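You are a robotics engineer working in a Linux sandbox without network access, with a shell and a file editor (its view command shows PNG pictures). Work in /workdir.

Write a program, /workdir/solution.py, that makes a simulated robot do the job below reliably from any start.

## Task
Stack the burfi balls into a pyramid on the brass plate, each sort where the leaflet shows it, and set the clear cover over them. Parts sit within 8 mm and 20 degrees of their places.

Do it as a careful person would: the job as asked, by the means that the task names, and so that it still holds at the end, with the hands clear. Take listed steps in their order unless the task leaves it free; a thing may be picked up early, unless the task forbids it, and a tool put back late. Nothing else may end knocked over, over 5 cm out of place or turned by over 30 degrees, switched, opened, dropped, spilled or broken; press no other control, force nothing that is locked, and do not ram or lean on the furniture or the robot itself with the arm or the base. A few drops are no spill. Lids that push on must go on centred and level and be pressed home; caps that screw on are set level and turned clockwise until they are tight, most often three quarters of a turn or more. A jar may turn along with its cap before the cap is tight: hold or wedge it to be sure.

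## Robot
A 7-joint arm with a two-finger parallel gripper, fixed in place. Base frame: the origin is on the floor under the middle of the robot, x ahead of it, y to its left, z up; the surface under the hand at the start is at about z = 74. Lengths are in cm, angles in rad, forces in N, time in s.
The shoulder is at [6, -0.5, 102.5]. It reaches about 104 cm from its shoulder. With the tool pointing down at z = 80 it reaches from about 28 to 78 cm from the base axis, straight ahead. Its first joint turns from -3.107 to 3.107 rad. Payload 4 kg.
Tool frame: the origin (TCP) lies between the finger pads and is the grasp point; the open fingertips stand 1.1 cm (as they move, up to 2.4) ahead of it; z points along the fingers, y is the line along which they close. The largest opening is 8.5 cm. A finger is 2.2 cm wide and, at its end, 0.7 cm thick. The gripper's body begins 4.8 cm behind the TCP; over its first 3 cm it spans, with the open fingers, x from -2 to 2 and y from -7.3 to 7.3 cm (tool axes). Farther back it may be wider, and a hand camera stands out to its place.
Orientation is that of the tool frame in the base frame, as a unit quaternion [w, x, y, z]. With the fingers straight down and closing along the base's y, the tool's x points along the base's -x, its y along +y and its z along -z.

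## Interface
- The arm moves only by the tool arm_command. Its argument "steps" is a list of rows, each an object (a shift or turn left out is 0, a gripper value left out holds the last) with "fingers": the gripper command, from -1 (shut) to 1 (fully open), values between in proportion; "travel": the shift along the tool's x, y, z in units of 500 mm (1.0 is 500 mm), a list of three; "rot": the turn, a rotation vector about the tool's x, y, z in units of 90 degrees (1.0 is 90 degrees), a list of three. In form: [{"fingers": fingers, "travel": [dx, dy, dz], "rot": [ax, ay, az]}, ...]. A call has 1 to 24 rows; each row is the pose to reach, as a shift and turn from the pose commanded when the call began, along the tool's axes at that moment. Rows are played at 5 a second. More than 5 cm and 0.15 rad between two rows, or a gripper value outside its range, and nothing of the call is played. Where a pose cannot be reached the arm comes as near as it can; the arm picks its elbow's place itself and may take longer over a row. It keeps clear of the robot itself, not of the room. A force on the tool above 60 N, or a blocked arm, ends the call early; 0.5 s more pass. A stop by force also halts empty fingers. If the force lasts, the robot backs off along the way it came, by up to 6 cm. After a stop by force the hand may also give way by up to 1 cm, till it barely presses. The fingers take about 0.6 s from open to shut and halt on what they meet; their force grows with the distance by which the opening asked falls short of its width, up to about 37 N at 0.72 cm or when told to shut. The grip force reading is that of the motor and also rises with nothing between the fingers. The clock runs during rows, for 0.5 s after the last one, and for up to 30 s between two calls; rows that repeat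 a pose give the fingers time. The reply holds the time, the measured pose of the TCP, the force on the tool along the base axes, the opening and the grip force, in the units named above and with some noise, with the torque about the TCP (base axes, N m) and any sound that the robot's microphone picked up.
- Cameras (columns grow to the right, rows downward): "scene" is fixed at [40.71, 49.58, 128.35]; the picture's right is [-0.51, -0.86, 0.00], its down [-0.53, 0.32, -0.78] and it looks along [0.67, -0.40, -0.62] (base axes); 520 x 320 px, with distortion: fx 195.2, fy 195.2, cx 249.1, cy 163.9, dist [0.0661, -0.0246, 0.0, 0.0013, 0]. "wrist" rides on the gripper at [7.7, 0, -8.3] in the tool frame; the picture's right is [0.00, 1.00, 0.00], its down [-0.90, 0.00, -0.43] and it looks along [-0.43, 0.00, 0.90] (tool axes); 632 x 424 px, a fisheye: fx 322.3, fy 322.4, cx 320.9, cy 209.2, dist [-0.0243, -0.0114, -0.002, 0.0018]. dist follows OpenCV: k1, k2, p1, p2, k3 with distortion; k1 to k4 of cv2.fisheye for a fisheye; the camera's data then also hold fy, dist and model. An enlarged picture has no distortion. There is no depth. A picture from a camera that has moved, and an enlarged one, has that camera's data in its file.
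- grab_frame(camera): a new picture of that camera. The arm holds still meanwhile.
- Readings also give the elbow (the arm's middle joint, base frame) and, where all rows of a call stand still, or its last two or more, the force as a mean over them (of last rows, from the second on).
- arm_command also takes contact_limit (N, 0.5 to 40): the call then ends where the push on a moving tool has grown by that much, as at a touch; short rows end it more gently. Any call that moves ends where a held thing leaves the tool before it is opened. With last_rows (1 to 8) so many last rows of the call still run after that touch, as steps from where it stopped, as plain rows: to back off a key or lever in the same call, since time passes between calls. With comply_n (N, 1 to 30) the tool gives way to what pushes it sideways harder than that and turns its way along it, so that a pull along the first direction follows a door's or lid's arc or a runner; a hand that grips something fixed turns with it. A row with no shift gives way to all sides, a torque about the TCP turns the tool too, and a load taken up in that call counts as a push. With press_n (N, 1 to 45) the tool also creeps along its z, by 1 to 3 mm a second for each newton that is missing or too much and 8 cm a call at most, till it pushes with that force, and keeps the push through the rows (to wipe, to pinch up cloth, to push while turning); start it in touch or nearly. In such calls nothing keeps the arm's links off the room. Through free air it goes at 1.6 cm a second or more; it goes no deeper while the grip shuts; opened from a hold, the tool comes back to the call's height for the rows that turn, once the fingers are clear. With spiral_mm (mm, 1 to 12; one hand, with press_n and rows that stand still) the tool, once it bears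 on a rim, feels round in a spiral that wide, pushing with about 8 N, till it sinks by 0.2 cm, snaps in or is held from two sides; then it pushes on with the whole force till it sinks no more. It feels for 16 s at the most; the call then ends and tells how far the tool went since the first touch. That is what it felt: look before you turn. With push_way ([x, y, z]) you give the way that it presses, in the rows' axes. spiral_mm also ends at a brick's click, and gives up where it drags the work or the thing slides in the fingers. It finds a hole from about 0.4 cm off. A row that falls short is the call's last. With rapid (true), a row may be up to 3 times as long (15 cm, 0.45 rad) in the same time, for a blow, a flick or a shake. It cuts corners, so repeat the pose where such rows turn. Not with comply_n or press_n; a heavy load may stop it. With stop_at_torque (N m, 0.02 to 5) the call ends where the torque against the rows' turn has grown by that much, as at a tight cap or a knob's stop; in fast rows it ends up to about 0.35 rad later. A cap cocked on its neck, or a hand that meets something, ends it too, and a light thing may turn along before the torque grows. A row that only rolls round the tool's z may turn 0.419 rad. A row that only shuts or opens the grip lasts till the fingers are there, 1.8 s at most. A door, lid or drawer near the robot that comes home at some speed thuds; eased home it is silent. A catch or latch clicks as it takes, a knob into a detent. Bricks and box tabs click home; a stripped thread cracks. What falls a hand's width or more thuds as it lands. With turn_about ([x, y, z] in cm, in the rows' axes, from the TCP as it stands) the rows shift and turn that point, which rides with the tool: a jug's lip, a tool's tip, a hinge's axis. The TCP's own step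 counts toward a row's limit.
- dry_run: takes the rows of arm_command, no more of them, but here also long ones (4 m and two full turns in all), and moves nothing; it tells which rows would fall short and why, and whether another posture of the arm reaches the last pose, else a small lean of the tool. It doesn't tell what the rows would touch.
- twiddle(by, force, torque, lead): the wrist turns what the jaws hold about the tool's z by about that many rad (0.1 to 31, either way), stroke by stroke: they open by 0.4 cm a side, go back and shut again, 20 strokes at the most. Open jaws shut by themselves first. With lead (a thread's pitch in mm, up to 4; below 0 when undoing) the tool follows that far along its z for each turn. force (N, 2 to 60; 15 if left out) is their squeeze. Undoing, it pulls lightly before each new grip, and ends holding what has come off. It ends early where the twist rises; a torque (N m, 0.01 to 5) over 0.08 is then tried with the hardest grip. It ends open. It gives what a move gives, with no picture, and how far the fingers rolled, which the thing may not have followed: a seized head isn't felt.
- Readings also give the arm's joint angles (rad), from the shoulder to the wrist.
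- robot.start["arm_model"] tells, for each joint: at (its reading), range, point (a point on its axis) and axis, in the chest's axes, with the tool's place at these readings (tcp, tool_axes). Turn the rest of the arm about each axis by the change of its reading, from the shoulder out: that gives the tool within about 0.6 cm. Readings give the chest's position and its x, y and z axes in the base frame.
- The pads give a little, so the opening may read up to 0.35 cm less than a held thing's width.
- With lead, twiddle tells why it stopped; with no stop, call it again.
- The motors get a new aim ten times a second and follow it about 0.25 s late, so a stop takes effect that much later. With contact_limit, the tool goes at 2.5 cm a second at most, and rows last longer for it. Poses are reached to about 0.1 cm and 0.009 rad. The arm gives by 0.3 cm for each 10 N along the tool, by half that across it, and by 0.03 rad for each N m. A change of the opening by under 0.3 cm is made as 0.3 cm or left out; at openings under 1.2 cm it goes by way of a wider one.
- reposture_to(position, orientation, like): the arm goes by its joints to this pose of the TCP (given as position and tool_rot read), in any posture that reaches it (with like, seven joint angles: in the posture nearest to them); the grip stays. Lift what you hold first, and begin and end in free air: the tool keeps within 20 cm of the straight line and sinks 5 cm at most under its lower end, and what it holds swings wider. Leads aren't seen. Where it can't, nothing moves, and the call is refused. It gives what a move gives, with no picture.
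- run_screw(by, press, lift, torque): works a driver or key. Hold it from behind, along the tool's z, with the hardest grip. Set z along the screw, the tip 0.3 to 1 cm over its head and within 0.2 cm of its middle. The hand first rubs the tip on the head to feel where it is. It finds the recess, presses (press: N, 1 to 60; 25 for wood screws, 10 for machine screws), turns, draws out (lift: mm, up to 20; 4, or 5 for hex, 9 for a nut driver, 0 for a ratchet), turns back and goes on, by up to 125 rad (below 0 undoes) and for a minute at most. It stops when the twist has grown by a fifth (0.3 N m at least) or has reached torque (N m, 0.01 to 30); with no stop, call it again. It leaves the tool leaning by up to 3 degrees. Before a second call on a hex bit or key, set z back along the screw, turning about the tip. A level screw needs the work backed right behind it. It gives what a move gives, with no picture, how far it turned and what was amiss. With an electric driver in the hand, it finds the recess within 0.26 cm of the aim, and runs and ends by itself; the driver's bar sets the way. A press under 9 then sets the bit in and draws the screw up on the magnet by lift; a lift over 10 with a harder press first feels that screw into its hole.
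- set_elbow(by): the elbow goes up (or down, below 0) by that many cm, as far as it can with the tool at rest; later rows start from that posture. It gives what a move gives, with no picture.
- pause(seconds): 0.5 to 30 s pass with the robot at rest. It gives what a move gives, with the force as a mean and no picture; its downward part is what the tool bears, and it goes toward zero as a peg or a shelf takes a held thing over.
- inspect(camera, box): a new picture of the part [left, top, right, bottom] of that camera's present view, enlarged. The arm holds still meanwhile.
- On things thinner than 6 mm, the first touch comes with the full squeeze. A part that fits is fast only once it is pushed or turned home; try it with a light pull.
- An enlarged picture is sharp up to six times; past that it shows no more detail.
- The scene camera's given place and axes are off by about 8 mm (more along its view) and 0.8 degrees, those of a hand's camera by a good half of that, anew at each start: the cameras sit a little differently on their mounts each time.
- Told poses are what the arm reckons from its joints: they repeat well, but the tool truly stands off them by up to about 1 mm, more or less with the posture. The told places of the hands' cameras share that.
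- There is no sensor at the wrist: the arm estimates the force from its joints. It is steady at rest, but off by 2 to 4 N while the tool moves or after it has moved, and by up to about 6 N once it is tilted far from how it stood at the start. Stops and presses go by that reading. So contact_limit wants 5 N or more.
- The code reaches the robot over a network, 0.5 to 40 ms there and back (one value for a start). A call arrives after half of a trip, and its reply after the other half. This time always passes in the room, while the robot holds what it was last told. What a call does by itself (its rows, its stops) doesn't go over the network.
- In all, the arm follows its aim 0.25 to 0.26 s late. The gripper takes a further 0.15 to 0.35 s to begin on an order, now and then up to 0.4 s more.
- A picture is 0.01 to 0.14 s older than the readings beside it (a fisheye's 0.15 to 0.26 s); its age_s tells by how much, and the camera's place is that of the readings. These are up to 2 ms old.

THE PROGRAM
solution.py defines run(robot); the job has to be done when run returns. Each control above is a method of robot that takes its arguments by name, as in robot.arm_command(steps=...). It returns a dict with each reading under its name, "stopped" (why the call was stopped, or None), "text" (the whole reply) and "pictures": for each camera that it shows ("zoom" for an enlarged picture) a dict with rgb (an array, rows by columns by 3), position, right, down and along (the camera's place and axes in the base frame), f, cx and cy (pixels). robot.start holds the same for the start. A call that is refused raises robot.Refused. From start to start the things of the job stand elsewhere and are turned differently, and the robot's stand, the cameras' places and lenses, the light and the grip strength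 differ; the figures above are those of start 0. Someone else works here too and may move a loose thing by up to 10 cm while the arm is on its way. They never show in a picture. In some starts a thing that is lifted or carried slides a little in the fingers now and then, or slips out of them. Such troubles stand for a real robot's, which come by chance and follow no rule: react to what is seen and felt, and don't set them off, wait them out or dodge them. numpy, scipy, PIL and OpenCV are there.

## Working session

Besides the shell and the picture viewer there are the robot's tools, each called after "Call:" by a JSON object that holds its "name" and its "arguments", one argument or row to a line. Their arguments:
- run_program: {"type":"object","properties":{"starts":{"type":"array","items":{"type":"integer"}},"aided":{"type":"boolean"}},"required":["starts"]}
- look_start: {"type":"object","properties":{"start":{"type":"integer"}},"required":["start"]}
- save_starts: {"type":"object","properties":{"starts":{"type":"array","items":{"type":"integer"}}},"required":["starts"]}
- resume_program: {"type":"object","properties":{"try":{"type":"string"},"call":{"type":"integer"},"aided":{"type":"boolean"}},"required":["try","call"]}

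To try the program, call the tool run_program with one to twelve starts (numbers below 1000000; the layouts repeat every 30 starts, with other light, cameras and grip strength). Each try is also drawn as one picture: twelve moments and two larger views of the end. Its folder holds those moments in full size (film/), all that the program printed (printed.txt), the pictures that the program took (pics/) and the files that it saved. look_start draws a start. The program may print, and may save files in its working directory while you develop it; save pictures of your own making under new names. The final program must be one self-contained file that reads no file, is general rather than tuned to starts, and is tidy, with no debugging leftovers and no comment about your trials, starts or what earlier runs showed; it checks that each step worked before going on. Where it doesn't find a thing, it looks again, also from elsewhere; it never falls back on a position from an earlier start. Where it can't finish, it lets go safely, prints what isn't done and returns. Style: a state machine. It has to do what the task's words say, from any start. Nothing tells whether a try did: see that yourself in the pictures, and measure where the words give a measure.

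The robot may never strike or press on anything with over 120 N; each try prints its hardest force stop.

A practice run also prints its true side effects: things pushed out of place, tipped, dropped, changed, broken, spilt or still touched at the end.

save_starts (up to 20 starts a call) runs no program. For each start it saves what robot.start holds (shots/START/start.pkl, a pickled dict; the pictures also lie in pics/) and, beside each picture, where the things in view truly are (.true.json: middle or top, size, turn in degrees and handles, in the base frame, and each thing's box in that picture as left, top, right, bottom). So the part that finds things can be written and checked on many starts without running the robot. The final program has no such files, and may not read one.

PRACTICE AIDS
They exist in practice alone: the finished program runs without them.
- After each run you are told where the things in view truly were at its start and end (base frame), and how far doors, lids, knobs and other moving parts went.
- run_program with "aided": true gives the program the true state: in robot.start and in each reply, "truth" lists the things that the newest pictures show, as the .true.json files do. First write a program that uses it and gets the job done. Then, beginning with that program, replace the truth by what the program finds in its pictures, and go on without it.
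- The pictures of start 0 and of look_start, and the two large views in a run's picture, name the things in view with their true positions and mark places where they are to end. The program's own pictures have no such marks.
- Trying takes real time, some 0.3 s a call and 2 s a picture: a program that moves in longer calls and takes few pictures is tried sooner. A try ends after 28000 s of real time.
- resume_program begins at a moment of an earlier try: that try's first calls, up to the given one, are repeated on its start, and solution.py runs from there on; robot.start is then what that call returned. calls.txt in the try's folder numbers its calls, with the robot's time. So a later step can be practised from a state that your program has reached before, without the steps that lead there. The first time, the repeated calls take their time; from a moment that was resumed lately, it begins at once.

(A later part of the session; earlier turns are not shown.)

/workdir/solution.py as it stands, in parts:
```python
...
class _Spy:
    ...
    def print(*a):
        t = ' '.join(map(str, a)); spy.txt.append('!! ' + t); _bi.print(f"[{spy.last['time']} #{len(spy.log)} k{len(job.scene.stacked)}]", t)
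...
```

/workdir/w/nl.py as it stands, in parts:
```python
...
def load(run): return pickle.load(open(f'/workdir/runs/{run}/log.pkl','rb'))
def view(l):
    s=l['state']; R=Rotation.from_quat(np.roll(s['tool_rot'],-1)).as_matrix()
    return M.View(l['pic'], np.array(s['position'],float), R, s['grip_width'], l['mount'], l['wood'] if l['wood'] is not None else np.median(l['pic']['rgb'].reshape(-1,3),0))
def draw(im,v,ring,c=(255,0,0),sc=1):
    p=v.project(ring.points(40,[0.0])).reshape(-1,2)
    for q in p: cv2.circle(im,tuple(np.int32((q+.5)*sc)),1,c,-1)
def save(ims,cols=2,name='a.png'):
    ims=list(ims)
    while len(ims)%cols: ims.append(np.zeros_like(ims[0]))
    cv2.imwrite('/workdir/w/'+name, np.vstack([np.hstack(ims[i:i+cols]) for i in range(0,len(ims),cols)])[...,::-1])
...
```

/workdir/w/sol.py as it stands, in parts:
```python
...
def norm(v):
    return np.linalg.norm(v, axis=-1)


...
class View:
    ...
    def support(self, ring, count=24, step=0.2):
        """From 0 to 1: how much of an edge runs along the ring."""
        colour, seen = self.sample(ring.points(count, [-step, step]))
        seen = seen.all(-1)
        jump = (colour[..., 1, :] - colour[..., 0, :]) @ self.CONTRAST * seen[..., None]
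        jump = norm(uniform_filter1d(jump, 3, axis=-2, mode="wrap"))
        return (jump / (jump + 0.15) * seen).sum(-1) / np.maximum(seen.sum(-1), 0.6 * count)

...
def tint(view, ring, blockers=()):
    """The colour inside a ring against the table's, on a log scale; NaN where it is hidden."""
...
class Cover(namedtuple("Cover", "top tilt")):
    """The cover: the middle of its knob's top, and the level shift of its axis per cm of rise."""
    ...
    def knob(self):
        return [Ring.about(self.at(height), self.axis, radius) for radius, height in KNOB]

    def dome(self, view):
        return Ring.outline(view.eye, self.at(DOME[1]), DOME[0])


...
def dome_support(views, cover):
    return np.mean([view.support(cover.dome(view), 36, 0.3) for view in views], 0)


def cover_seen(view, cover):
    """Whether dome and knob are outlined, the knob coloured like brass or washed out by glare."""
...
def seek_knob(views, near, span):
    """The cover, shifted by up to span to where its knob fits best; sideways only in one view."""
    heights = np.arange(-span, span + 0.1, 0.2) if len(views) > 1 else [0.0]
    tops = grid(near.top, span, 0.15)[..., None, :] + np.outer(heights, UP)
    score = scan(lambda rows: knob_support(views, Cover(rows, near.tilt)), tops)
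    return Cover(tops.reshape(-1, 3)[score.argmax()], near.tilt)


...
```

Call:
{"name": "run_program", "arguments": {
  "starts": [128,129,132,134,135,136,137,138,139,150,151,152]
}}

```text
start 128: the program ran to its end; ended at 620 s after 377 calls; force stops 0; side effects: none; picture: runs/020_start128/film.png
truly, at the start (base frame, cm): brass plate middle [59.9, 14.5, 74.8], turned 0.0 degrees; peanut burfi ball middle [53.8, 46.8, 76.0], turned 85.0 degrees; peanut burfi ball middle [59.3, 46.0, 76.0], turned 37.0 degrees; peanut burfi ball middle [65.1, 44.8, 76.0], turned -83.0 degrees; peanut burfi ball middle [52.5, 40.8, 76.0], turned -17.0 degrees; peanut burfi ball middle [58.7, 39.9, 76.0], turned -138.0 degrees; sesame burfi ball middle [50.3, -8.2, 76.0], turned -72.0 degrees; sesame burfi ball middle [53.7, -12.8, 76.0], turned 102.0 degrees; sesame burfi ball middle [60.2, -11.3, 76.0], turned 38.0 degrees; sesame burfi ball middle [61.9, -5.9, 76.0], turned -25.0 degrees; peanut burfi ball middle [64.2, 38.6, 76.0], turned 76.0 degrees; peanut burfi ball middle [51.1, 35.2, 76.0], turned 99.0 degrees; peanut burfi ball middle [57.5, 34.2, 76.0], turned -78.0 degrees; peanut burfi ball middle [63.3, 32.8, 76.0], turned -19.0 degrees; coconut burfi ball middle [56.1, -7.0, 76.0], turned -151.0 degrees; clear cover middle [57.5, -31.0, 80.1], turned -69.0 degrees
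truly, at the end (base frame, cm): brass plate middle [59.9, 14.5, 74.8], turned 0.0 degrees; peanut burfi ball middle [58.1, 16.3, 77.9], turned 39.0 degrees; peanut burfi ball middle [61.7, 12.6, 77.9], turned -3.0 degrees; peanut burfi ball middle [58.1, 12.7, 77.9], turned -108.0 degrees; peanut burfi ball middle [61.7, 16.3, 77.9], turned -14.0 degrees; peanut burfi ball middle [59.9, 10.9, 76.0], turned 161.0 degrees; sesame burfi ball middle [63.5, 10.9, 76.0], turned -90.0 degrees; sesame burfi ball middle [56.3, 10.9, 76.0], turned -2.0 degrees; sesame burfi ball middle [56.3, 18.1, 76.0], turned 20.0 degrees; sesame burfi ball middle [63.6, 18.1, 76.0], turned -139.0 degrees; peanut burfi ball middle [59.9, 18.1, 76.0], turned 72.0 degrees; peanut burfi ball middle [56.3, 14.5, 76.0], turned 75.0 degrees; coconut burfi ball middle [59.9, 14.5, 79.8], turned -131.0 degrees; clear cover middle [59.9, 14.4, 80.5], turned -23.0 degrees; steel tray middle [56.4, -9.5, 74.6], turned -79.0 degrees; steel tray middle [58.4, 40.0, 74.6], turned -101.0 degrees
[469.6 #109 k13] aim: the coconut ball isn't where it was
[620.3 #147 k14] Done: the pyramid is covered.

start 129: the program ran to its end; ended at 541 s after 324 calls; force stops 0; side effects: none; picture: runs/020_start129/film.png
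truly, at the start (base frame, cm): brass plate middle [52.1, 12.6, 74.8], turned -86.0 degrees; peanut burfi ball middle [42.7, 41.7, 76.0], turned 94.0 degrees; peanut burfi ball middle [48.2, 41.8, 76.0], turned 46.0 degrees; peanut burfi ball middle [54.2, 41.5, 76.0], turned -74.0 degrees; peanut burfi ball middle [42.4, 35.5, 76.0], turned -7.0 degrees; peanut burfi ball middle [48.6, 35.7, 76.0], turned -129.0 degrees; sesame burfi ball middle [51.3, -5.2, 76.0], turned -82.0 degrees; sesame burfi ball middle [53.9, -10.3, 76.0], turned 93.0 degrees; sesame burfi ball middle [60.5, -9.9, 76.0], turned 29.0 degrees; sesame burfi ball middle [63.2, -4.9, 76.0], turned -35.0 degrees; peanut burfi ball middle [54.3, 35.3, 76.0], turned 86.0 degrees; peanut burfi ball middle [41.9, 29.8, 76.0], turned 108.0 degrees; peanut burfi ball middle [48.4, 29.8, 76.0], turned -69.0 degrees; peanut burfi ball middle [54.4, 29.4, 76.0], turned -10.0 degrees; coconut burfi ball middle [57.3, -5.0, 76.0], turned -161.0 degrees; clear cover middle [77.7, -28.1, 80.1], turned -58.0 degrees
truly, at the end (base frame, cm): brass plate middle [52.1, 12.6, 74.8], turned -86.0 degrees; peanut burfi ball middle [50.2, 14.3, 77.9], turned 53.0 degrees; peanut burfi ball middle [54.0, 10.9, 77.9], turned 2.0 degrees; peanut burfi ball middle [50.4, 10.7, 78.0], turned -160.0 degrees; peanut burfi ball middle [53.7, 14.5, 77.9], turned -92.0 degrees; peanut burfi ball middle [52.3, 9.0, 76.0], turned 175.0 degrees; sesame burfi ball middle [55.4, 16.4, 76.0], turned 167.0 degrees; sesame burfi ball middle [48.2, 15.9, 76.0], turned 78.0 degrees; sesame burfi ball middle [48.7, 8.7, 76.0], turned -77.0 degrees; sesame burfi ball middle [55.9, 9.3, 76.0], turned -54.0 degrees; peanut burfi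 ball middle [51.8, 16.2, 76.0], turned 27.0 degrees; peanut burfi ball middle [48.5, 12.4, 76.0], turned 84.0 degrees; coconut burfi ball middle [52.1, 12.6, 79.9], turned 136.0 degrees; clear cover middle [52.1, 12.6, 80.5], turned -22.0 degrees; steel tray middle [57.2, -7.5, 74.6], turned -88.0 degrees; steel tray middle [48.3, 35.7, 74.6], turned -92.0 degrees
[540.7 #121 k14] Done: the pyramid is covered.

start 132: the program ran to its end; ended at 635 s after 381 calls; force stops 0; side effects: none; picture: runs/020_start132/film.png
truly, at the start (base frame, cm): brass plate middle [63.0, 2.8, 74.8], turned -85.0 degrees; peanut burfi ball middle [50.3, 35.0, 76.0], turned 115.0 degrees; peanut burfi ball middle [55.5, 37.1, 76.0], turned 67.0 degrees; peanut burfi ball middle [61.2, 39.0, 76.0], turned -53.0 degrees; peanut burfi ball middle [52.3, 29.2, 76.0], turned 13.0 degrees; peanut burfi ball middle [58.0, 31.5, 76.0], turned -108.0 degrees; sesame burfi ball middle [50.9, -14.6, 76.0], turned -89.0 degrees; sesame burfi ball middle [52.9, -19.9, 76.0], turned 86.0 degrees; sesame burfi ball middle [59.5, -20.4, 76.0], turned 21.0 degrees; sesame burfi ball middle [62.7, -15.7, 76.0], turned -42.0 degrees; peanut burfi ball middle [63.4, 33.1, 76.0], turned 107.0 degrees; peanut burfi ball middle [53.8, 23.6, 76.0], turned 129.0 degrees; peanut burfi ball middle [59.9, 25.9, 76.0], turned -48.0 degrees; peanut burfi ball middle [65.6, 27.7, 76.0], turned 11.0 degrees; coconut burfi ball middle [56.9, -15.0, 76.0], turned -168.0 degrees; clear cover middle [53.8, -37.1, 80.1], turned -17.0 degrees
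truly, at the end (base frame, cm): brass plate middle [63.0, 2.8, 74.8], turned -85.0 degrees; peanut burfi ball middle [61.3, 0.8, 77.9], turned 25.0 degrees; peanut burfi ball middle [65.0, 1.1, 77.9], turned 28.0 degrees; peanut burfi ball middle [61.0, 4.5, 78.0], turned -91.0 degrees; peanut burfi ball middle [62.7, 6.4, 76.0], turned -45.0 degrees; peanut burfi ball middle [63.3, -0.8, 76.0], turned -167.0 degrees; sesame burfi ball middle [66.9, -0.5, 76.0], turned -94.0 degrees; sesame burfi ball middle [59.7, -1.1, 76.0], turned -5.0 degrees; sesame burfi ball middle [59.1, 6.1, 76.0], turned 16.0 degrees; sesame burfi ball middle [66.3, 6.7, 76.0], turned -143.0 degrees; peanut burfi ball middle [64.6, 4.8, 78.0], turned 18.0 degrees; peanut burfi ball middle [66.6, 3.1, 76.0], turned -70.0 degrees; peanut burfi ball middle [59.4, 2.5, 76.0], turned -6.0 degrees; coconut burfi ball middle [62.9, 2.8, 79.9], turned 140.0 degrees; clear cover middle [63.1, 2.7, 80.5], turned 27.0 degrees; leaflet middle [87.8, -2.0, 87.3], turned -95.0 degrees
[508.9 #117 k14] pick_cover: the knob isn't between the fingers
[635.0 #149 k14] Done: the pyramid is covered.

start 134: the program ran to its end; ended at 544 s after 321 calls; force stops 0; side effects: none; picture: runs/020_start134/film.png
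truly, at the start (base frame, cm): brass plate middle [60.7, 3.6, 74.8], turned -88.0 degrees; peanut burfi ball middle [49.7, 35.2, 76.0], turned 112.0 degrees; peanut burfi ball middle [55.0, 37.1, 76.0], turned 64.0 degrees; peanut burfi ball middle [60.8, 38.7, 76.0], turned -56.0 degrees; peanut burfi ball middle [51.4, 29.3, 76.0], turned 11.0 degrees; peanut burfi ball middle [57.2, 31.4, 76.0], turned -111.0 degrees; sesame burfi ball middle [54.4, -13.6, 76.0], turned -79.0 degrees; sesame burfi ball middle [57.3, -18.5, 76.0], turned 96.0 degrees; sesame burfi ball middle [63.9, -17.8, 76.0], turned 32.0 degrees; sesame burfi ball middle [66.3, -12.6, 76.0], turned -32.0 degrees; peanut burfi ball middle [62.7, 32.7, 76.0], turned 104.0 degrees; peanut burfi ball middle [52.6, 23.7, 76.0], turned 126.0 degrees; peanut burfi ball middle [58.8, 25.7, 76.0], turned -51.0 degrees; peanut burfi ball middle [64.6, 27.1, 76.0], turned 8.0 degrees; coconut burfi ball middle [60.4, -13.0, 76.0], turned -158.0 degrees; clear cover middle [56.7, -39.2, 80.1], turned -158.0 degrees
truly, at the end (base frame, cm): brass plate middle [60.7, 3.6, 74.8], turned -88.0 degrees; peanut burfi ball middle [59.0, 1.7, 77.9], turned 24.0 degrees; peanut burfi ball middle [62.6, 1.8, 78.0], turned 22.0 degrees; peanut burfi ball middle [58.8, 5.3, 78.0], turned -95.0 degrees; peanut burfi ball middle [60.6, 7.2, 76.0], turned -47.0 degrees; peanut burfi ball middle [60.9, 0.0, 76.0], turned -170.0 degrees; sesame burfi ball middle [64.4, 0.1, 76.0], turned -87.0 degrees; sesame burfi ball middle [57.2, -0.2, 76.0], turned 2.0 degrees; sesame burfi ball middle [57.0, 7.0, 76.0], turned 21.0 degrees; sesame burfi ball middle [64.2, 7.3, 76.0], turned -138.0 degrees; peanut burfi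 ball middle [62.4, 5.4, 78.0], turned 16.0 degrees; peanut burfi ball middle [60.7, 3.6, 76.0], turned 71.0 degrees; peanut burfi ball middle [64.3, 3.7, 76.0], turned -70.0 degrees; peanut burfi ball middle [57.1, 3.4, 76.0], turned -15.0 degrees; coconut burfi ball middle [60.7, 3.6, 79.9], turned 138.0 degrees; clear cover middle [60.7, 3.5, 80.5], turned -117.0 degrees
[543.8 #121 k14] Done: the pyramid is covered.

start 135: the program ran to its end; ended at 524 s after 322 calls; force stops 0; side effects: none; picture: runs/020_start135/film.png
truly, at the start (base frame, cm): brass plate middle [61.6, 7.8, 74.8], turned 171.0 degrees; peanut burfi ball middle [40.3, 38.8, 76.0], turned 94.0 degrees; peanut burfi ball middle [45.8, 39.0, 76.0], turned 46.0 degrees; peanut burfi ball middle [51.8, 38.7, 76.0], turned -74.0 degrees; peanut burfi ball middle [40.0, 32.7, 76.0], turned -7.0 degrees; peanut burfi ball middle [46.2, 32.9, 76.0], turned -129.0 degrees; sesame burfi ball middle [54.4, -9.9, 76.0], turned -84.0 degrees; sesame burfi ball middle [56.8, -15.0, 76.0], turned 91.0 degrees; sesame burfi ball middle [63.4, -14.9, 76.0], turned 26.0 degrees; sesame burfi ball middle [66.2, -9.9, 76.0], turned -37.0 degrees; peanut burfi ball middle [51.8, 32.5, 76.0], turned 86.0 degrees; peanut burfi ball middle [39.5, 26.9, 76.0], turned 108.0 degrees; peanut burfi ball middle [46.0, 27.0, 76.0], turned -69.0 degrees; peanut burfi ball middle [52.0, 26.6, 76.0], turned -10.0 degrees; coconut burfi ball middle [60.3, -9.8, 76.0], turned -163.0 degrees; clear cover middle [65.6, -33.0, 80.1], turned 179.0 degrees
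truly, at the end (base frame, cm): brass plate middle [61.6, 7.8, 74.8], turned 171.0 degrees; peanut burfi ball middle [60.1, 9.8, 78.0], turned 40.0 degrees; peanut burfi ball middle [63.1, 5.7, 78.0], turned -9.0 degrees; peanut burfi ball middle [63.7, 9.3, 78.0], turned -85.0 degrees; peanut burfi ball middle [59.5, 6.3, 77.9], turned -20.0 degrees; peanut burfi ball middle [61.0, 4.2, 76.0], turned 156.0 degrees; sesame burfi ball middle [64.6, 3.6, 76.0], turned -111.0 degrees; sesame burfi ball middle [57.5, 4.8, 76.0], turned -22.0 degrees; sesame burfi ball middle [58.6, 11.9, 76.0], turned 3.0 degrees; sesame burfi ball middle [65.7, 10.8, 76.0], turned -165.0 degrees; peanut burfi ball middle [58.0, 8.4, 76.0], turned 47.0 degrees; peanut burfi ball middle [62.2, 11.3, 76.0], turned 30.0 degrees; coconut burfi ball middle [61.6, 7.8, 79.9], turned -145.0 degrees; clear cover middle [61.6, 7.8, 80.5], turned -144.0 degrees; steel tray middle [60.1, -12.3, 74.6], turned -91.0 degrees; leaflet middle [86.6, 9.5, 87.3], turned -86.0 degrees
[524.0 #121 k14] Done: the pyramid is covered.

start 136: the program ran to its end; ended at 534 s after 322 calls; force stops 0; side effects: none; picture: runs/020_start136/film.png
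truly, at the start (base frame, cm): brass plate middle [67.5, 6.9, 74.8], turned -90.0 degrees; peanut burfi ball middle [54.1, 37.7, 76.0], turned 107.0 degrees; peanut burfi ball middle [59.5, 39.2, 76.0], turned 60.0 degrees; peanut burfi ball middle [65.4, 40.3, 76.0], turned -61.0 degrees; peanut burfi ball middle [55.3, 31.7, 76.0], turned 6.0 degrees; peanut burfi ball middle [61.3, 33.3, 76.0], turned -115.0 degrees; sesame burfi ball middle [55.4, -9.3, 76.0], turned -93.0 degrees; sesame burfi ball middle [57.0, -14.8, 76.0], turned 82.0 degrees; sesame burfi ball middle [63.5, -15.7, 76.0], turned 18.0 degrees; sesame burfi ball middle [67.1, -11.2, 76.0], turned -46.0 degrees; peanut burfi ball middle [66.9, 34.2, 76.0], turned 99.0 degrees; peanut burfi ball middle [56.2, 26.0, 76.0], turned 122.0 degrees; peanut burfi ball middle [62.5, 27.5, 76.0], turned -55.0 degrees; peanut burfi ball middle [68.4, 28.5, 76.0], turned 4.0 degrees; coconut burfi ball middle [61.2, -10.2, 76.0], turned -172.0 degrees; clear cover middle [61.4, -36.6, 80.1], turned 81.0 degrees
truly, at the end (base frame, cm): brass plate middle [67.6, 6.9, 74.8], turned -90.0 degrees; peanut burfi ball middle [65.7, 8.7, 77.9], turned 64.0 degrees; peanut burfi ball middle [65.7, 5.1, 77.9], turned -33.0 degrees; peanut burfi ball middle [69.4, 5.1, 77.9], turned -105.0 degrees; peanut burfi ball middle [69.3, 8.7, 78.0], turned -83.0 degrees; peanut burfi ball middle [67.5, 10.5, 76.0], turned 180.0 degrees; sesame burfi ball middle [71.2, 3.2, 76.1], turned -116.0 degrees; sesame burfi ball middle [63.9, 3.3, 76.0], turned -24.0 degrees; sesame burfi ball middle [63.9, 10.6, 76.0], turned -6.0 degrees; sesame burfi ball middle [71.2, 10.5, 76.0], turned -154.0 degrees; peanut burfi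 ball middle [67.5, 3.3, 76.0], turned 40.0 degrees; peanut burfi ball middle [63.9, 7.0, 76.0], turned 93.0 degrees; coconut burfi ball middle [67.5, 6.8, 79.9], turned 123.0 degrees; clear cover middle [67.6, 7.0, 80.5], turned 121.0 degrees; steel tray middle [60.7, -12.6, 74.6], turned -99.0 degrees; leaflet middle [91.2, 3.7, 87.3], turned -91.0 degrees
[534.3 #121 k14] Done: the pyramid is covered.

start 137: the program ran to its end; ended at 526 s after 320 calls; force stops 0; side effects: none; picture: runs/020_start137/film.png
truly, at the start (base frame, cm): brass plate middle [55.9, 3.0, 74.8], turned 179.0 degrees; peanut burfi ball middle [54.1, 34.2, 76.0], turned 79.0 degrees; peanut burfi ball middle [59.5, 32.9, 76.0], turned 31.0 degrees; peanut burfi ball middle [65.2, 31.1, 76.0], turned -89.0 degrees; peanut burfi ball middle [52.3, 28.3, 76.0], turned -22.0 degrees; peanut burfi ball middle [58.3, 26.9, 76.0], turned -143.0 degrees; sesame burfi ball middle [49.7, -13.7, 76.0], turned -99.0 degrees; sesame burfi ball middle [50.7, -19.3, 76.0], turned 75.0 degrees; sesame burfi ball middle [57.1, -21.0, 76.0], turned 11.0 degrees; sesame burfi ball middle [61.1, -17.0, 76.0], turned -53.0 degrees; peanut burfi ball middle [63.6, 25.0, 76.0], turned 71.0 degrees; peanut burfi ball middle [50.3, 22.9, 76.0], turned 93.0 degrees; peanut burfi ball middle [56.6, 21.2, 76.0], turned -83.0 degrees; peanut burfi ball middle [62.2, 19.3, 76.0], turned -25.0 degrees; coconut burfi ball middle [55.5, -15.3, 76.0], turned -179.0 degrees; clear cover middle [61.0, -39.9, 80.1], turned -56.0 degrees
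truly, at the end (base frame, cm): brass plate middle [55.9, 3.0, 74.8], turned 179.0 degrees; peanut burfi ball middle [54.1, 4.8, 77.9], turned 32.0 degrees; peanut burfi ball middle [57.7, 1.1, 78.0], turned -11.0 degrees; peanut burfi ball middle [54.1, 1.1, 77.9], turned -179.0 degrees; peanut burfi ball middle [57.7, 4.8, 78.0], turned -110.0 degrees; peanut burfi ball middle [55.8, -0.6, 76.0], turned 155.0 degrees; sesame burfi ball middle [59.6, 6.5, 76.0], turned 153.0 degrees; sesame burfi ball middle [52.3, 6.6, 76.0], turned 66.0 degrees; sesame burfi ball middle [52.3, -0.6, 76.0], turned -89.0 degrees; sesame burfi ball middle [59.5, -0.7, 76.0], turned -67.0 degrees; peanut burfi ball middle [56.0, 6.6, 76.0], turned 10.0 degrees; peanut burfi ball middle [52.3, 3.0, 76.0], turned 63.0 degrees; peanut burfi ball middle [59.5, 2.9, 76.0], turned -106.0 degrees; coconut burfi ball middle [55.9, 2.9, 79.9], turned 122.0 degrees; clear cover middle [55.9, 3.0, 80.5], turned -17.0 degrees; steel tray middle [54.6, -17.6, 74.6], turned -106.0 degrees
[526.5 #121 k14] Done: the pyramid is covered.

start 138: the program ran to its end; ended at 532 s after 320 calls; force stops 0; side effects: none; picture: runs/020_start138/film.png
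truly, at the start (base frame, cm): brass plate middle [65.5, 4.8, 74.8], turned -88.0 degrees; peanut burfi ball middle [52.4, 33.5, 76.0], turned 113.0 degrees; peanut burfi ball middle [57.6, 35.4, 76.0], turned 66.0 degrees; peanut burfi ball middle [63.3, 37.2, 76.0], turned -55.0 degrees; peanut burfi ball middle [54.1, 27.6, 76.0], turned 12.0 degrees; peanut burfi ball middle [59.9, 29.8, 76.0], turned -109.0 degrees; sesame burfi ball middle [63.7, -17.2, 76.0], turned -97.0 degrees; sesame burfi ball middle [64.9, -22.7, 76.0], turned 78.0 degrees; sesame burfi ball middle [71.4, -24.1, 76.0], turned 13.0 degrees; sesame burfi ball middle [75.2, -19.9, 76.0], turned -50.0 degrees; peanut burfi ball middle [65.4, 31.3, 76.0], turned 105.0 degrees; peanut burfi ball middle [55.5, 21.9, 76.0], turned 128.0 degrees; peanut burfi ball middle [61.7, 24.1, 76.0], turned -49.0 degrees; peanut burfi ball middle [67.4, 25.7, 76.0], turned 9.0 degrees; coconut burfi ball middle [69.5, -18.4, 76.0], turned -176.0 degrees; clear cover middle [70.6, -44.9, 80.1], turned -131.0 degrees
truly, at the end (base frame, cm): brass plate middle [65.5, 4.8, 74.8], turned -88.0 degrees; peanut burfi ball middle [63.8, 2.9, 77.9], turned 24.0 degrees; peanut burfi ball middle [67.5, 3.1, 77.9], turned 22.0 degrees; peanut burfi ball middle [63.6, 6.6, 78.0], turned -95.0 degrees; peanut burfi ball middle [65.4, 8.4, 76.0], turned -48.0 degrees; peanut burfi ball middle [65.7, 1.2, 76.0], turned -166.0 degrees; sesame burfi ball middle [69.0, 8.6, 76.0], turned 158.0 degrees; sesame burfi ball middle [61.8, 8.3, 76.0], turned 70.0 degrees; sesame burfi ball middle [62.1, 1.1, 76.0], turned -87.0 degrees; sesame burfi ball middle [69.3, 1.3, 76.0], turned -60.0 degrees; peanut burfi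 ball middle [67.2, 6.7, 78.0], turned 17.0 degrees; peanut burfi ball middle [69.1, 5.0, 76.0], turned 100.0 degrees; peanut burfi ball middle [65.5, 4.8, 76.0], turned -102.0 degrees; peanut burfi ball middle [61.9, 4.7, 76.0], turned -13.0 degrees; coconut burfi ball middle [65.5, 4.8, 79.8], turned 129.0 degrees; clear cover middle [65.4, 4.6, 80.5], turned -92.0 degrees
[531.5 #121 k14] Done: the pyramid is covered.

start 139: the program ran to its end; ended at 531 s after 323 calls; force stops 0; side effects: none; picture: runs/020_start139/film.png
truly, at the start (base frame, cm): brass plate middle [67.2, 8.7, 74.8], turned -99.0 degrees; peanut burfi ball middle [57.2, 38.3, 76.0], turned 93.0 degrees; peanut burfi ball middle [62.8, 38.4, 76.0], turned 45.0 degrees; peanut burfi ball middle [68.8, 38.0, 76.0], turned -75.0 degrees; peanut burfi ball middle [56.8, 32.2, 76.0], turned -8.0 degrees; peanut burfi ball middle [63.0, 32.3, 76.0], turned -130.0 degrees; sesame burfi ball middle [66.6, -9.9, 76.0], turned -83.0 degrees; sesame burfi ball middle [69.1, -15.0, 76.0], turned 91.0 degrees; sesame burfi ball middle [75.8, -14.8, 76.0], turned 27.0 degrees; sesame burfi ball middle [78.5, -9.8, 76.0], turned -36.0 degrees; peanut burfi ball middle [68.7, 31.7, 76.0], turned 85.0 degrees; peanut burfi ball middle [56.2, 26.4, 76.0], turned 107.0 degrees; peanut burfi ball middle [62.7, 26.4, 76.0], turned -70.0 degrees; peanut burfi ball middle [68.7, 25.8, 76.0], turned -11.0 degrees; coconut burfi ball middle [72.6, -9.7, 76.0], turned -162.0 degrees; clear cover middle [65.6, -36.5, 80.1], turned -24.0 degrees
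truly, at the end (base frame, cm): brass plate middle [67.2, 8.8, 74.8], turned -99.0 degrees; peanut burfi ball middle [65.7, 10.8, 77.9], turned 41.0 degrees; peanut burfi ball middle [68.7, 6.7, 77.9], turned -10.0 degrees; peanut burfi ball middle [65.1, 7.2, 78.0], turned -101.0 degrees; peanut burfi ball middle [69.2, 10.3, 77.9], turned -22.0 degrees; peanut burfi ball middle [66.6, 5.2, 76.0], turned 160.0 degrees; sesame burfi ball middle [71.3, 11.8, 76.0], turned 160.0 degrees; sesame burfi ball middle [64.2, 12.9, 76.0], turned 66.0 degrees; sesame burfi ball middle [63.1, 5.8, 76.0], turned -91.0 degrees; sesame burfi ball middle [70.2, 4.6, 76.0], turned -66.0 degrees; peanut burfi ball middle [67.7, 12.3, 76.0], turned 10.0 degrees; peanut burfi ball middle [63.6, 9.3, 76.0], turned 70.0 degrees; coconut burfi ball middle [67.2, 8.7, 79.9], turned -144.0 degrees; clear cover middle [67.2, 8.8, 80.5], turned 15.0 degrees; steel tray middle [62.8, 32.2, 74.6], turned -93.0 degrees; steel tray middle [72.4, -12.2, 74.6], turned -90.0 degrees
[531.2 #121 k14] Done: the pyramid is covered.

start 150: the program ran to its end; ended at 627 s after 382 calls; force stops 0; side effects: none; picture: runs/020_start150/film.png
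truly, at the start (base frame, cm): brass plate middle [57.1, 5.5, 74.8], turned -90.0 degrees; peanut burfi ball middle [56.6, 35.8, 76.0], turned 102.0 degrees; peanut burfi ball middle [62.1, 36.7, 76.0], turned 54.0 degrees; peanut burfi ball middle [68.1, 37.2, 76.0], turned -66.0 degrees; peanut burfi ball middle [57.2, 29.7, 76.0], turned 1.0 degrees; peanut burfi ball middle [63.3, 30.7, 76.0], turned -121.0 degrees; sesame burfi ball middle [53.8, -12.1, 76.0], turned -92.0 degrees; sesame burfi ball middle [55.6, -17.5, 76.0], turned 83.0 degrees; sesame burfi ball middle [62.1, -18.3, 76.0], turned 19.0 degrees; sesame burfi ball middle [65.6, -13.8, 76.0], turned -45.0 degrees; peanut burfi ball middle [69.0, 31.0, 76.0], turned 94.0 degrees; peanut burfi ball middle [57.5, 23.9, 76.0], turned 116.0 degrees; peanut burfi ball middle [63.9, 24.8, 76.0], turned -61.0 degrees; peanut burfi ball middle [69.9, 25.2, 76.0], turned -2.0 degrees; coconut burfi ball middle [59.7, -12.9, 76.0], turned -171.0 degrees; clear cover middle [52.4, -41.9, 80.1], turned -159.0 degrees
truly, at the end (base frame, cm): brass plate middle [57.1, 5.5, 74.8], turned -90.0 degrees; peanut burfi ball middle [55.3, 3.7, 77.9], turned 14.0 degrees; peanut burfi ball middle [58.9, 3.6, 77.9], turned 5.0 degrees; peanut burfi ball middle [55.4, 7.3, 78.0], turned -120.0 degrees; peanut burfi ball middle [57.2, 9.1, 76.0], turned -65.0 degrees; peanut burfi ball middle [57.1, 1.8, 76.0], turned 165.0 degrees; sesame burfi ball middle [60.8, 9.0, 76.0], turned 161.0 degrees; sesame burfi ball middle [53.5, 9.1, 76.0], turned 71.0 degrees; sesame burfi ball middle [53.5, 1.9, 76.0], turned -85.0 degrees; sesame burfi ball middle [60.7, 1.8, 76.0], turned -61.0 degrees; peanut burfi ball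 middle [58.9, 7.3, 78.0], turned 3.0 degrees; peanut burfi ball middle [57.1, 5.5, 76.0], turned 61.0 degrees; peanut burfi ball middle [60.7, 5.4, 76.0], turned -87.0 degrees; peanut burfi ball middle [53.6, 5.5, 76.0], turned -29.0 degrees; coconut burfi ball middle [57.2, 5.5, 79.9], turned 129.0 degrees; clear cover middle [57.1, 5.4, 80.5], turned -125.0 degrees
[500.3 #117 k14] carry_cover: stopped in row 9: the held thing left the tool; the commanded pose is now the measured one
[626.6 #149 k14] Done: the pyramid is covered.

start 151: the program ran to its end; ended at 531 s after 321 calls; force stops 0; side effects: none; picture: runs/020_start151/film.png
truly, at the start (base frame, cm): brass plate middle [59.8, -1.5, 74.8], turned -95.0 degrees; peanut burfi ball middle [55.0, 32.7, 76.0], turned 64.0 degrees; peanut burfi ball middle [59.9, 30.1, 76.0], turned 17.0 degrees; peanut burfi ball middle [65.0, 26.9, 76.0], turned -104.0 degrees; peanut burfi ball middle [51.7, 27.5, 76.0], turned -37.0 degrees; peanut burfi ball middle [57.2, 24.6, 76.0], turned -158.0 degrees; sesame burfi ball middle [55.5, -19.9, 76.0], turned -96.0 degrees; sesame burfi ball middle [56.8, -25.4, 76.0], turned 79.0 degrees; sesame burfi ball middle [63.3, -26.7, 76.0], turned 14.0 degrees; sesame burfi ball middle [67.1, -22.5, 76.0], turned -49.0 degrees; peanut burfi ball middle [61.9, 21.4, 76.0], turned 56.0 degrees; peanut burfi ball middle [48.4, 22.7, 76.0], turned 79.0 degrees; peanut burfi ball middle [54.1, 19.6, 76.0], turned -98.0 degrees; peanut burfi ball middle [59.1, 16.3, 76.0], turned -39.0 degrees; coconut burfi ball middle [61.4, -21.1, 76.0], turned -175.0 degrees; clear cover middle [54.7, -49.7, 80.1], turned -143.0 degrees
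truly, at the end (base frame, cm): brass plate middle [59.8, -1.5, 74.8], turned -95.0 degrees; peanut burfi ball middle [58.1, 0.4, 78.0], turned 14.0 degrees; peanut burfi ball middle [61.4, -3.5, 78.0], turned -34.0 degrees; peanut burfi ball middle [61.7, 0.1, 78.0], turned 158.0 degrees; peanut burfi ball middle [57.8, -3.2, 77.9], turned -132.0 degrees; peanut burfi ball middle [60.1, 2.1, 76.0], turned 133.0 degrees; sesame burfi ball middle [63.7, 1.8, 76.0], turned 161.0 degrees; sesame burfi ball middle [56.5, 2.4, 76.0], turned 71.0 degrees; sesame burfi ball middle [55.9, -4.8, 76.0], turned -87.0 degrees; sesame burfi ball middle [63.1, -5.4, 76.0], turned -65.0 degrees; peanut burfi ball middle [56.2, -1.2, 76.0], turned 24.0 degrees; peanut burfi ball middle [59.5, -5.1, 76.0], turned 8.0 degrees; coconut burfi ball middle [59.8, -1.5, 79.9], turned 126.0 degrees; clear cover middle [59.8, -1.6, 80.5], turned -99.0 degrees; steel tray middle [60.6, -23.5, 74.6], turned -103.0 degrees; steel tray middle [56.9, 24.7, 74.6], turned -121.0 degrees
[530.9 #121 k14] Done: the pyramid is covered.

start 152: the program ran to its end; ended at 538 s after 323 calls; force stops 0; side effects: none; picture: runs/020_start152/film.png
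truly, at the start (base frame, cm): brass plate middle [57.9, -7.6, 74.8], turned -88.0 degrees; peanut burfi ball middle [57.7, 26.3, 76.0], turned 92.0 degrees; peanut burfi ball middle [63.3, 26.2, 76.0], turned 45.0 degrees; peanut burfi ball middle [69.3, 25.8, 76.0], turned -76.0 degrees; peanut burfi ball middle [57.3, 20.2, 76.0], turned -9.0 degrees; peanut burfi ball middle [63.5, 20.1, 76.0], turned -130.0 degrees; sesame burfi ball middle [56.8, -23.8, 76.0], turned -86.0 degrees; sesame burfi ball middle [59.0, -29.0, 76.0], turned 88.0 degrees; sesame burfi ball middle [65.6, -29.2, 76.0], turned 24.0 degrees; sesame burfi ball middle [68.6, -24.3, 76.0], turned -39.0 degrees; peanut burfi ball middle [69.1, 19.6, 76.0], turned 84.0 degrees; peanut burfi ball middle [56.6, 14.4, 76.0], turned 107.0 degrees; peanut burfi ball middle [63.1, 14.2, 76.0], turned -70.0 degrees; peanut burfi ball middle [69.0, 13.7, 76.0], turned -11.0 degrees; coconut burfi ball middle [62.7, -24.0, 76.0], turned -165.0 degrees; clear cover middle [60.4, -50.1, 80.1], turned 87.0 degrees
truly, at the end (base frame, cm): brass plate middle [57.9, -7.6, 74.8], turned -88.0 degrees; peanut burfi ball middle [56.2, -9.5, 77.9], turned 5.0 degrees; peanut burfi ball middle [59.7, -9.4, 78.0], turned 4.0 degrees; peanut burfi ball middle [56.0, -5.9, 77.9], turned -118.0 degrees; peanut burfi ball middle [57.7, -4.0, 76.0], turned -76.0 degrees; peanut burfi ball middle [58.0, -11.2, 76.0], turned 155.0 degrees; sesame burfi ball middle [61.3, -3.9, 76.0], turned -178.0 degrees; sesame burfi ball middle [54.2, -4.1, 76.0], turned 90.0 degrees; sesame burfi ball middle [54.4, -11.3, 76.0], turned -67.0 degrees; sesame burfi ball middle [61.6, -11.0, 76.0], turned -49.0 degrees; peanut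 burfi ball middle [59.6, -5.8, 78.0], turned -5.0 degrees; peanut burfi ball middle [61.5, -7.5, 76.0], turned -95.0 degrees; peanut burfi ball middle [54.3, -7.7, 76.0], turned -40.0 degrees; coconut burfi ball middle [57.9, -7.6, 79.9], turned 141.0 degrees; clear cover middle [57.9, -7.6, 80.5], turned 121.0 degrees; steel tray middle [62.4, -26.5, 74.6], turned -93.0 degrees
[537.8 #122 k14] Done: the pyramid is covered.
```

```bash
cd /workdir/w; cp sol.py ../solution.py; grep -E 'aim_cover|pick_cover' ../runs/020_start132/notes.txt | cut -c1-130; cat > d30.py <<'E'
from nl import *
import glob
X=[];ims=[]
for run in sorted(glob.glob('../runs/0[12][0-9]_*/log.pkl')):
    run=run.split('/')[-2]
    if run[:3]<'014': continue
    for l in load(run):
        if l['tag']!='pick_cover': continue
        v=view(l); c=M.Cover(*l['cover']); now=M.seek_knob([v],c,.9); top=now.knob()[0]; t=M.tint(v,top)
        X.append([t.light,t.yellow,t.mottle,v.support(top),M.dome_support([v],now),M.norm(now.top-c.top)])
        if run=='020_start132' or not M.cover_seen(v,now):
            print(run,np.array(X[-1])); im=l['pic']['rgb'].copy()
            for g in now.knob()+[now.dome(v)]: draw(im,v,g)
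            ims.append(im)
print(len(X),'light yellow mottle top dome shift'); print(np.percentile(X,[0,3,10,50,90,100],axis=0)); save(ims[:2])
E
python d30.py
```

```text
493.0 #113 aim_cover k14 Cover(top=array([ 53.85, -37.15,  85.89]), tilt=array([0.  , 0.01, 0.  ])) Plate(base=array([63.04,  2.74
504.4 #116 pick_cover k14 Cover(top=array([ 53.86, -37.11,  86.  ]), tilt=array([0., 0., 0.])) Plate(base=array([63.04,  2.74, 74.
!! pick_cover: the knob isn't between the fingers
588.3 #141 aim_cover k14 Cover(top=array([ 55.46, -43.82,  85.95]), tilt=array([0.01, 0.  , 0.  ])) Plate(base=array([63.02,  2.74
602.2 #144 pick_cover k14 Cover(top=array([ 55.43, -43.8 ,  86.  ]), tilt=array([0., 0., 0.])) Plate(base=array([63.02,  2.74, 74.
020_start132 [-0.11 -0.01  0.01  0.2   0.15  1.27]
020_start132 [-0.31  0.36  0.01  0.63  0.54  0.  ]
97 light yellow mottle top dome shift
[[-0.8  -0.01  0.01  0.2   0.15  0.  ]
 [-0.63  0.27  0.01  0.57  0.52  0.  ]
 [-0.54  0.28  0.01  0.59  0.55  0.  ]
 [-0.23  0.36  0.02  0.63  0.58  0.  ]
 [ 0.    0.45  0.03  0.67  0.63  0.15]
 [ 0.18  0.56  0.04  0.71  0.7   1.27]]
```

View /workdir/w/a.png

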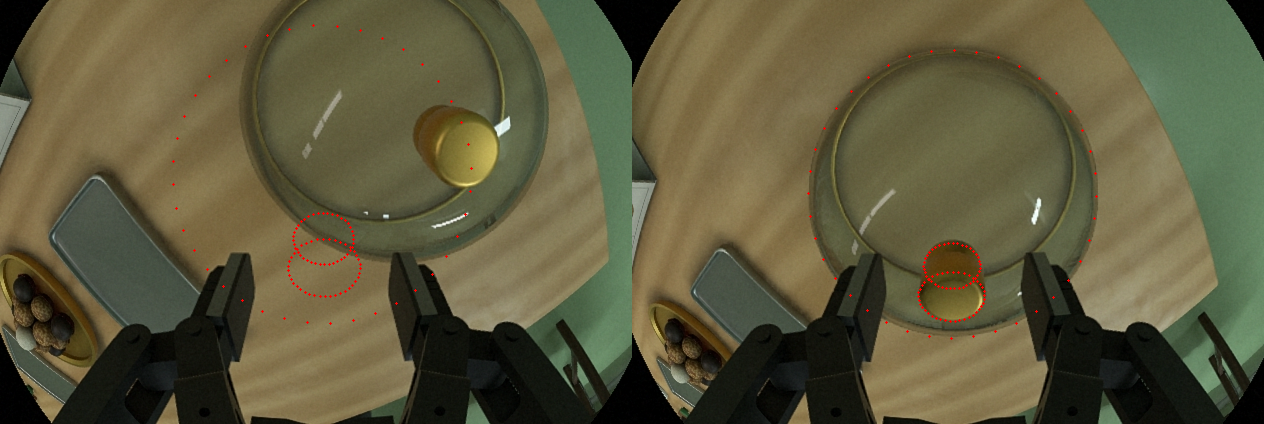

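```bash
cd /workdir; cmp solution.py w/sol.py && md5sum solution.py; grep -c -i -E 'truth|pickle|_Spy|FAULT' solution.py; tail -4 solution.py
```

```text
a4f08021b54fac650ff9b8e615a39385  solution.py
1


def run(robot):
    Job(robot).run()
```

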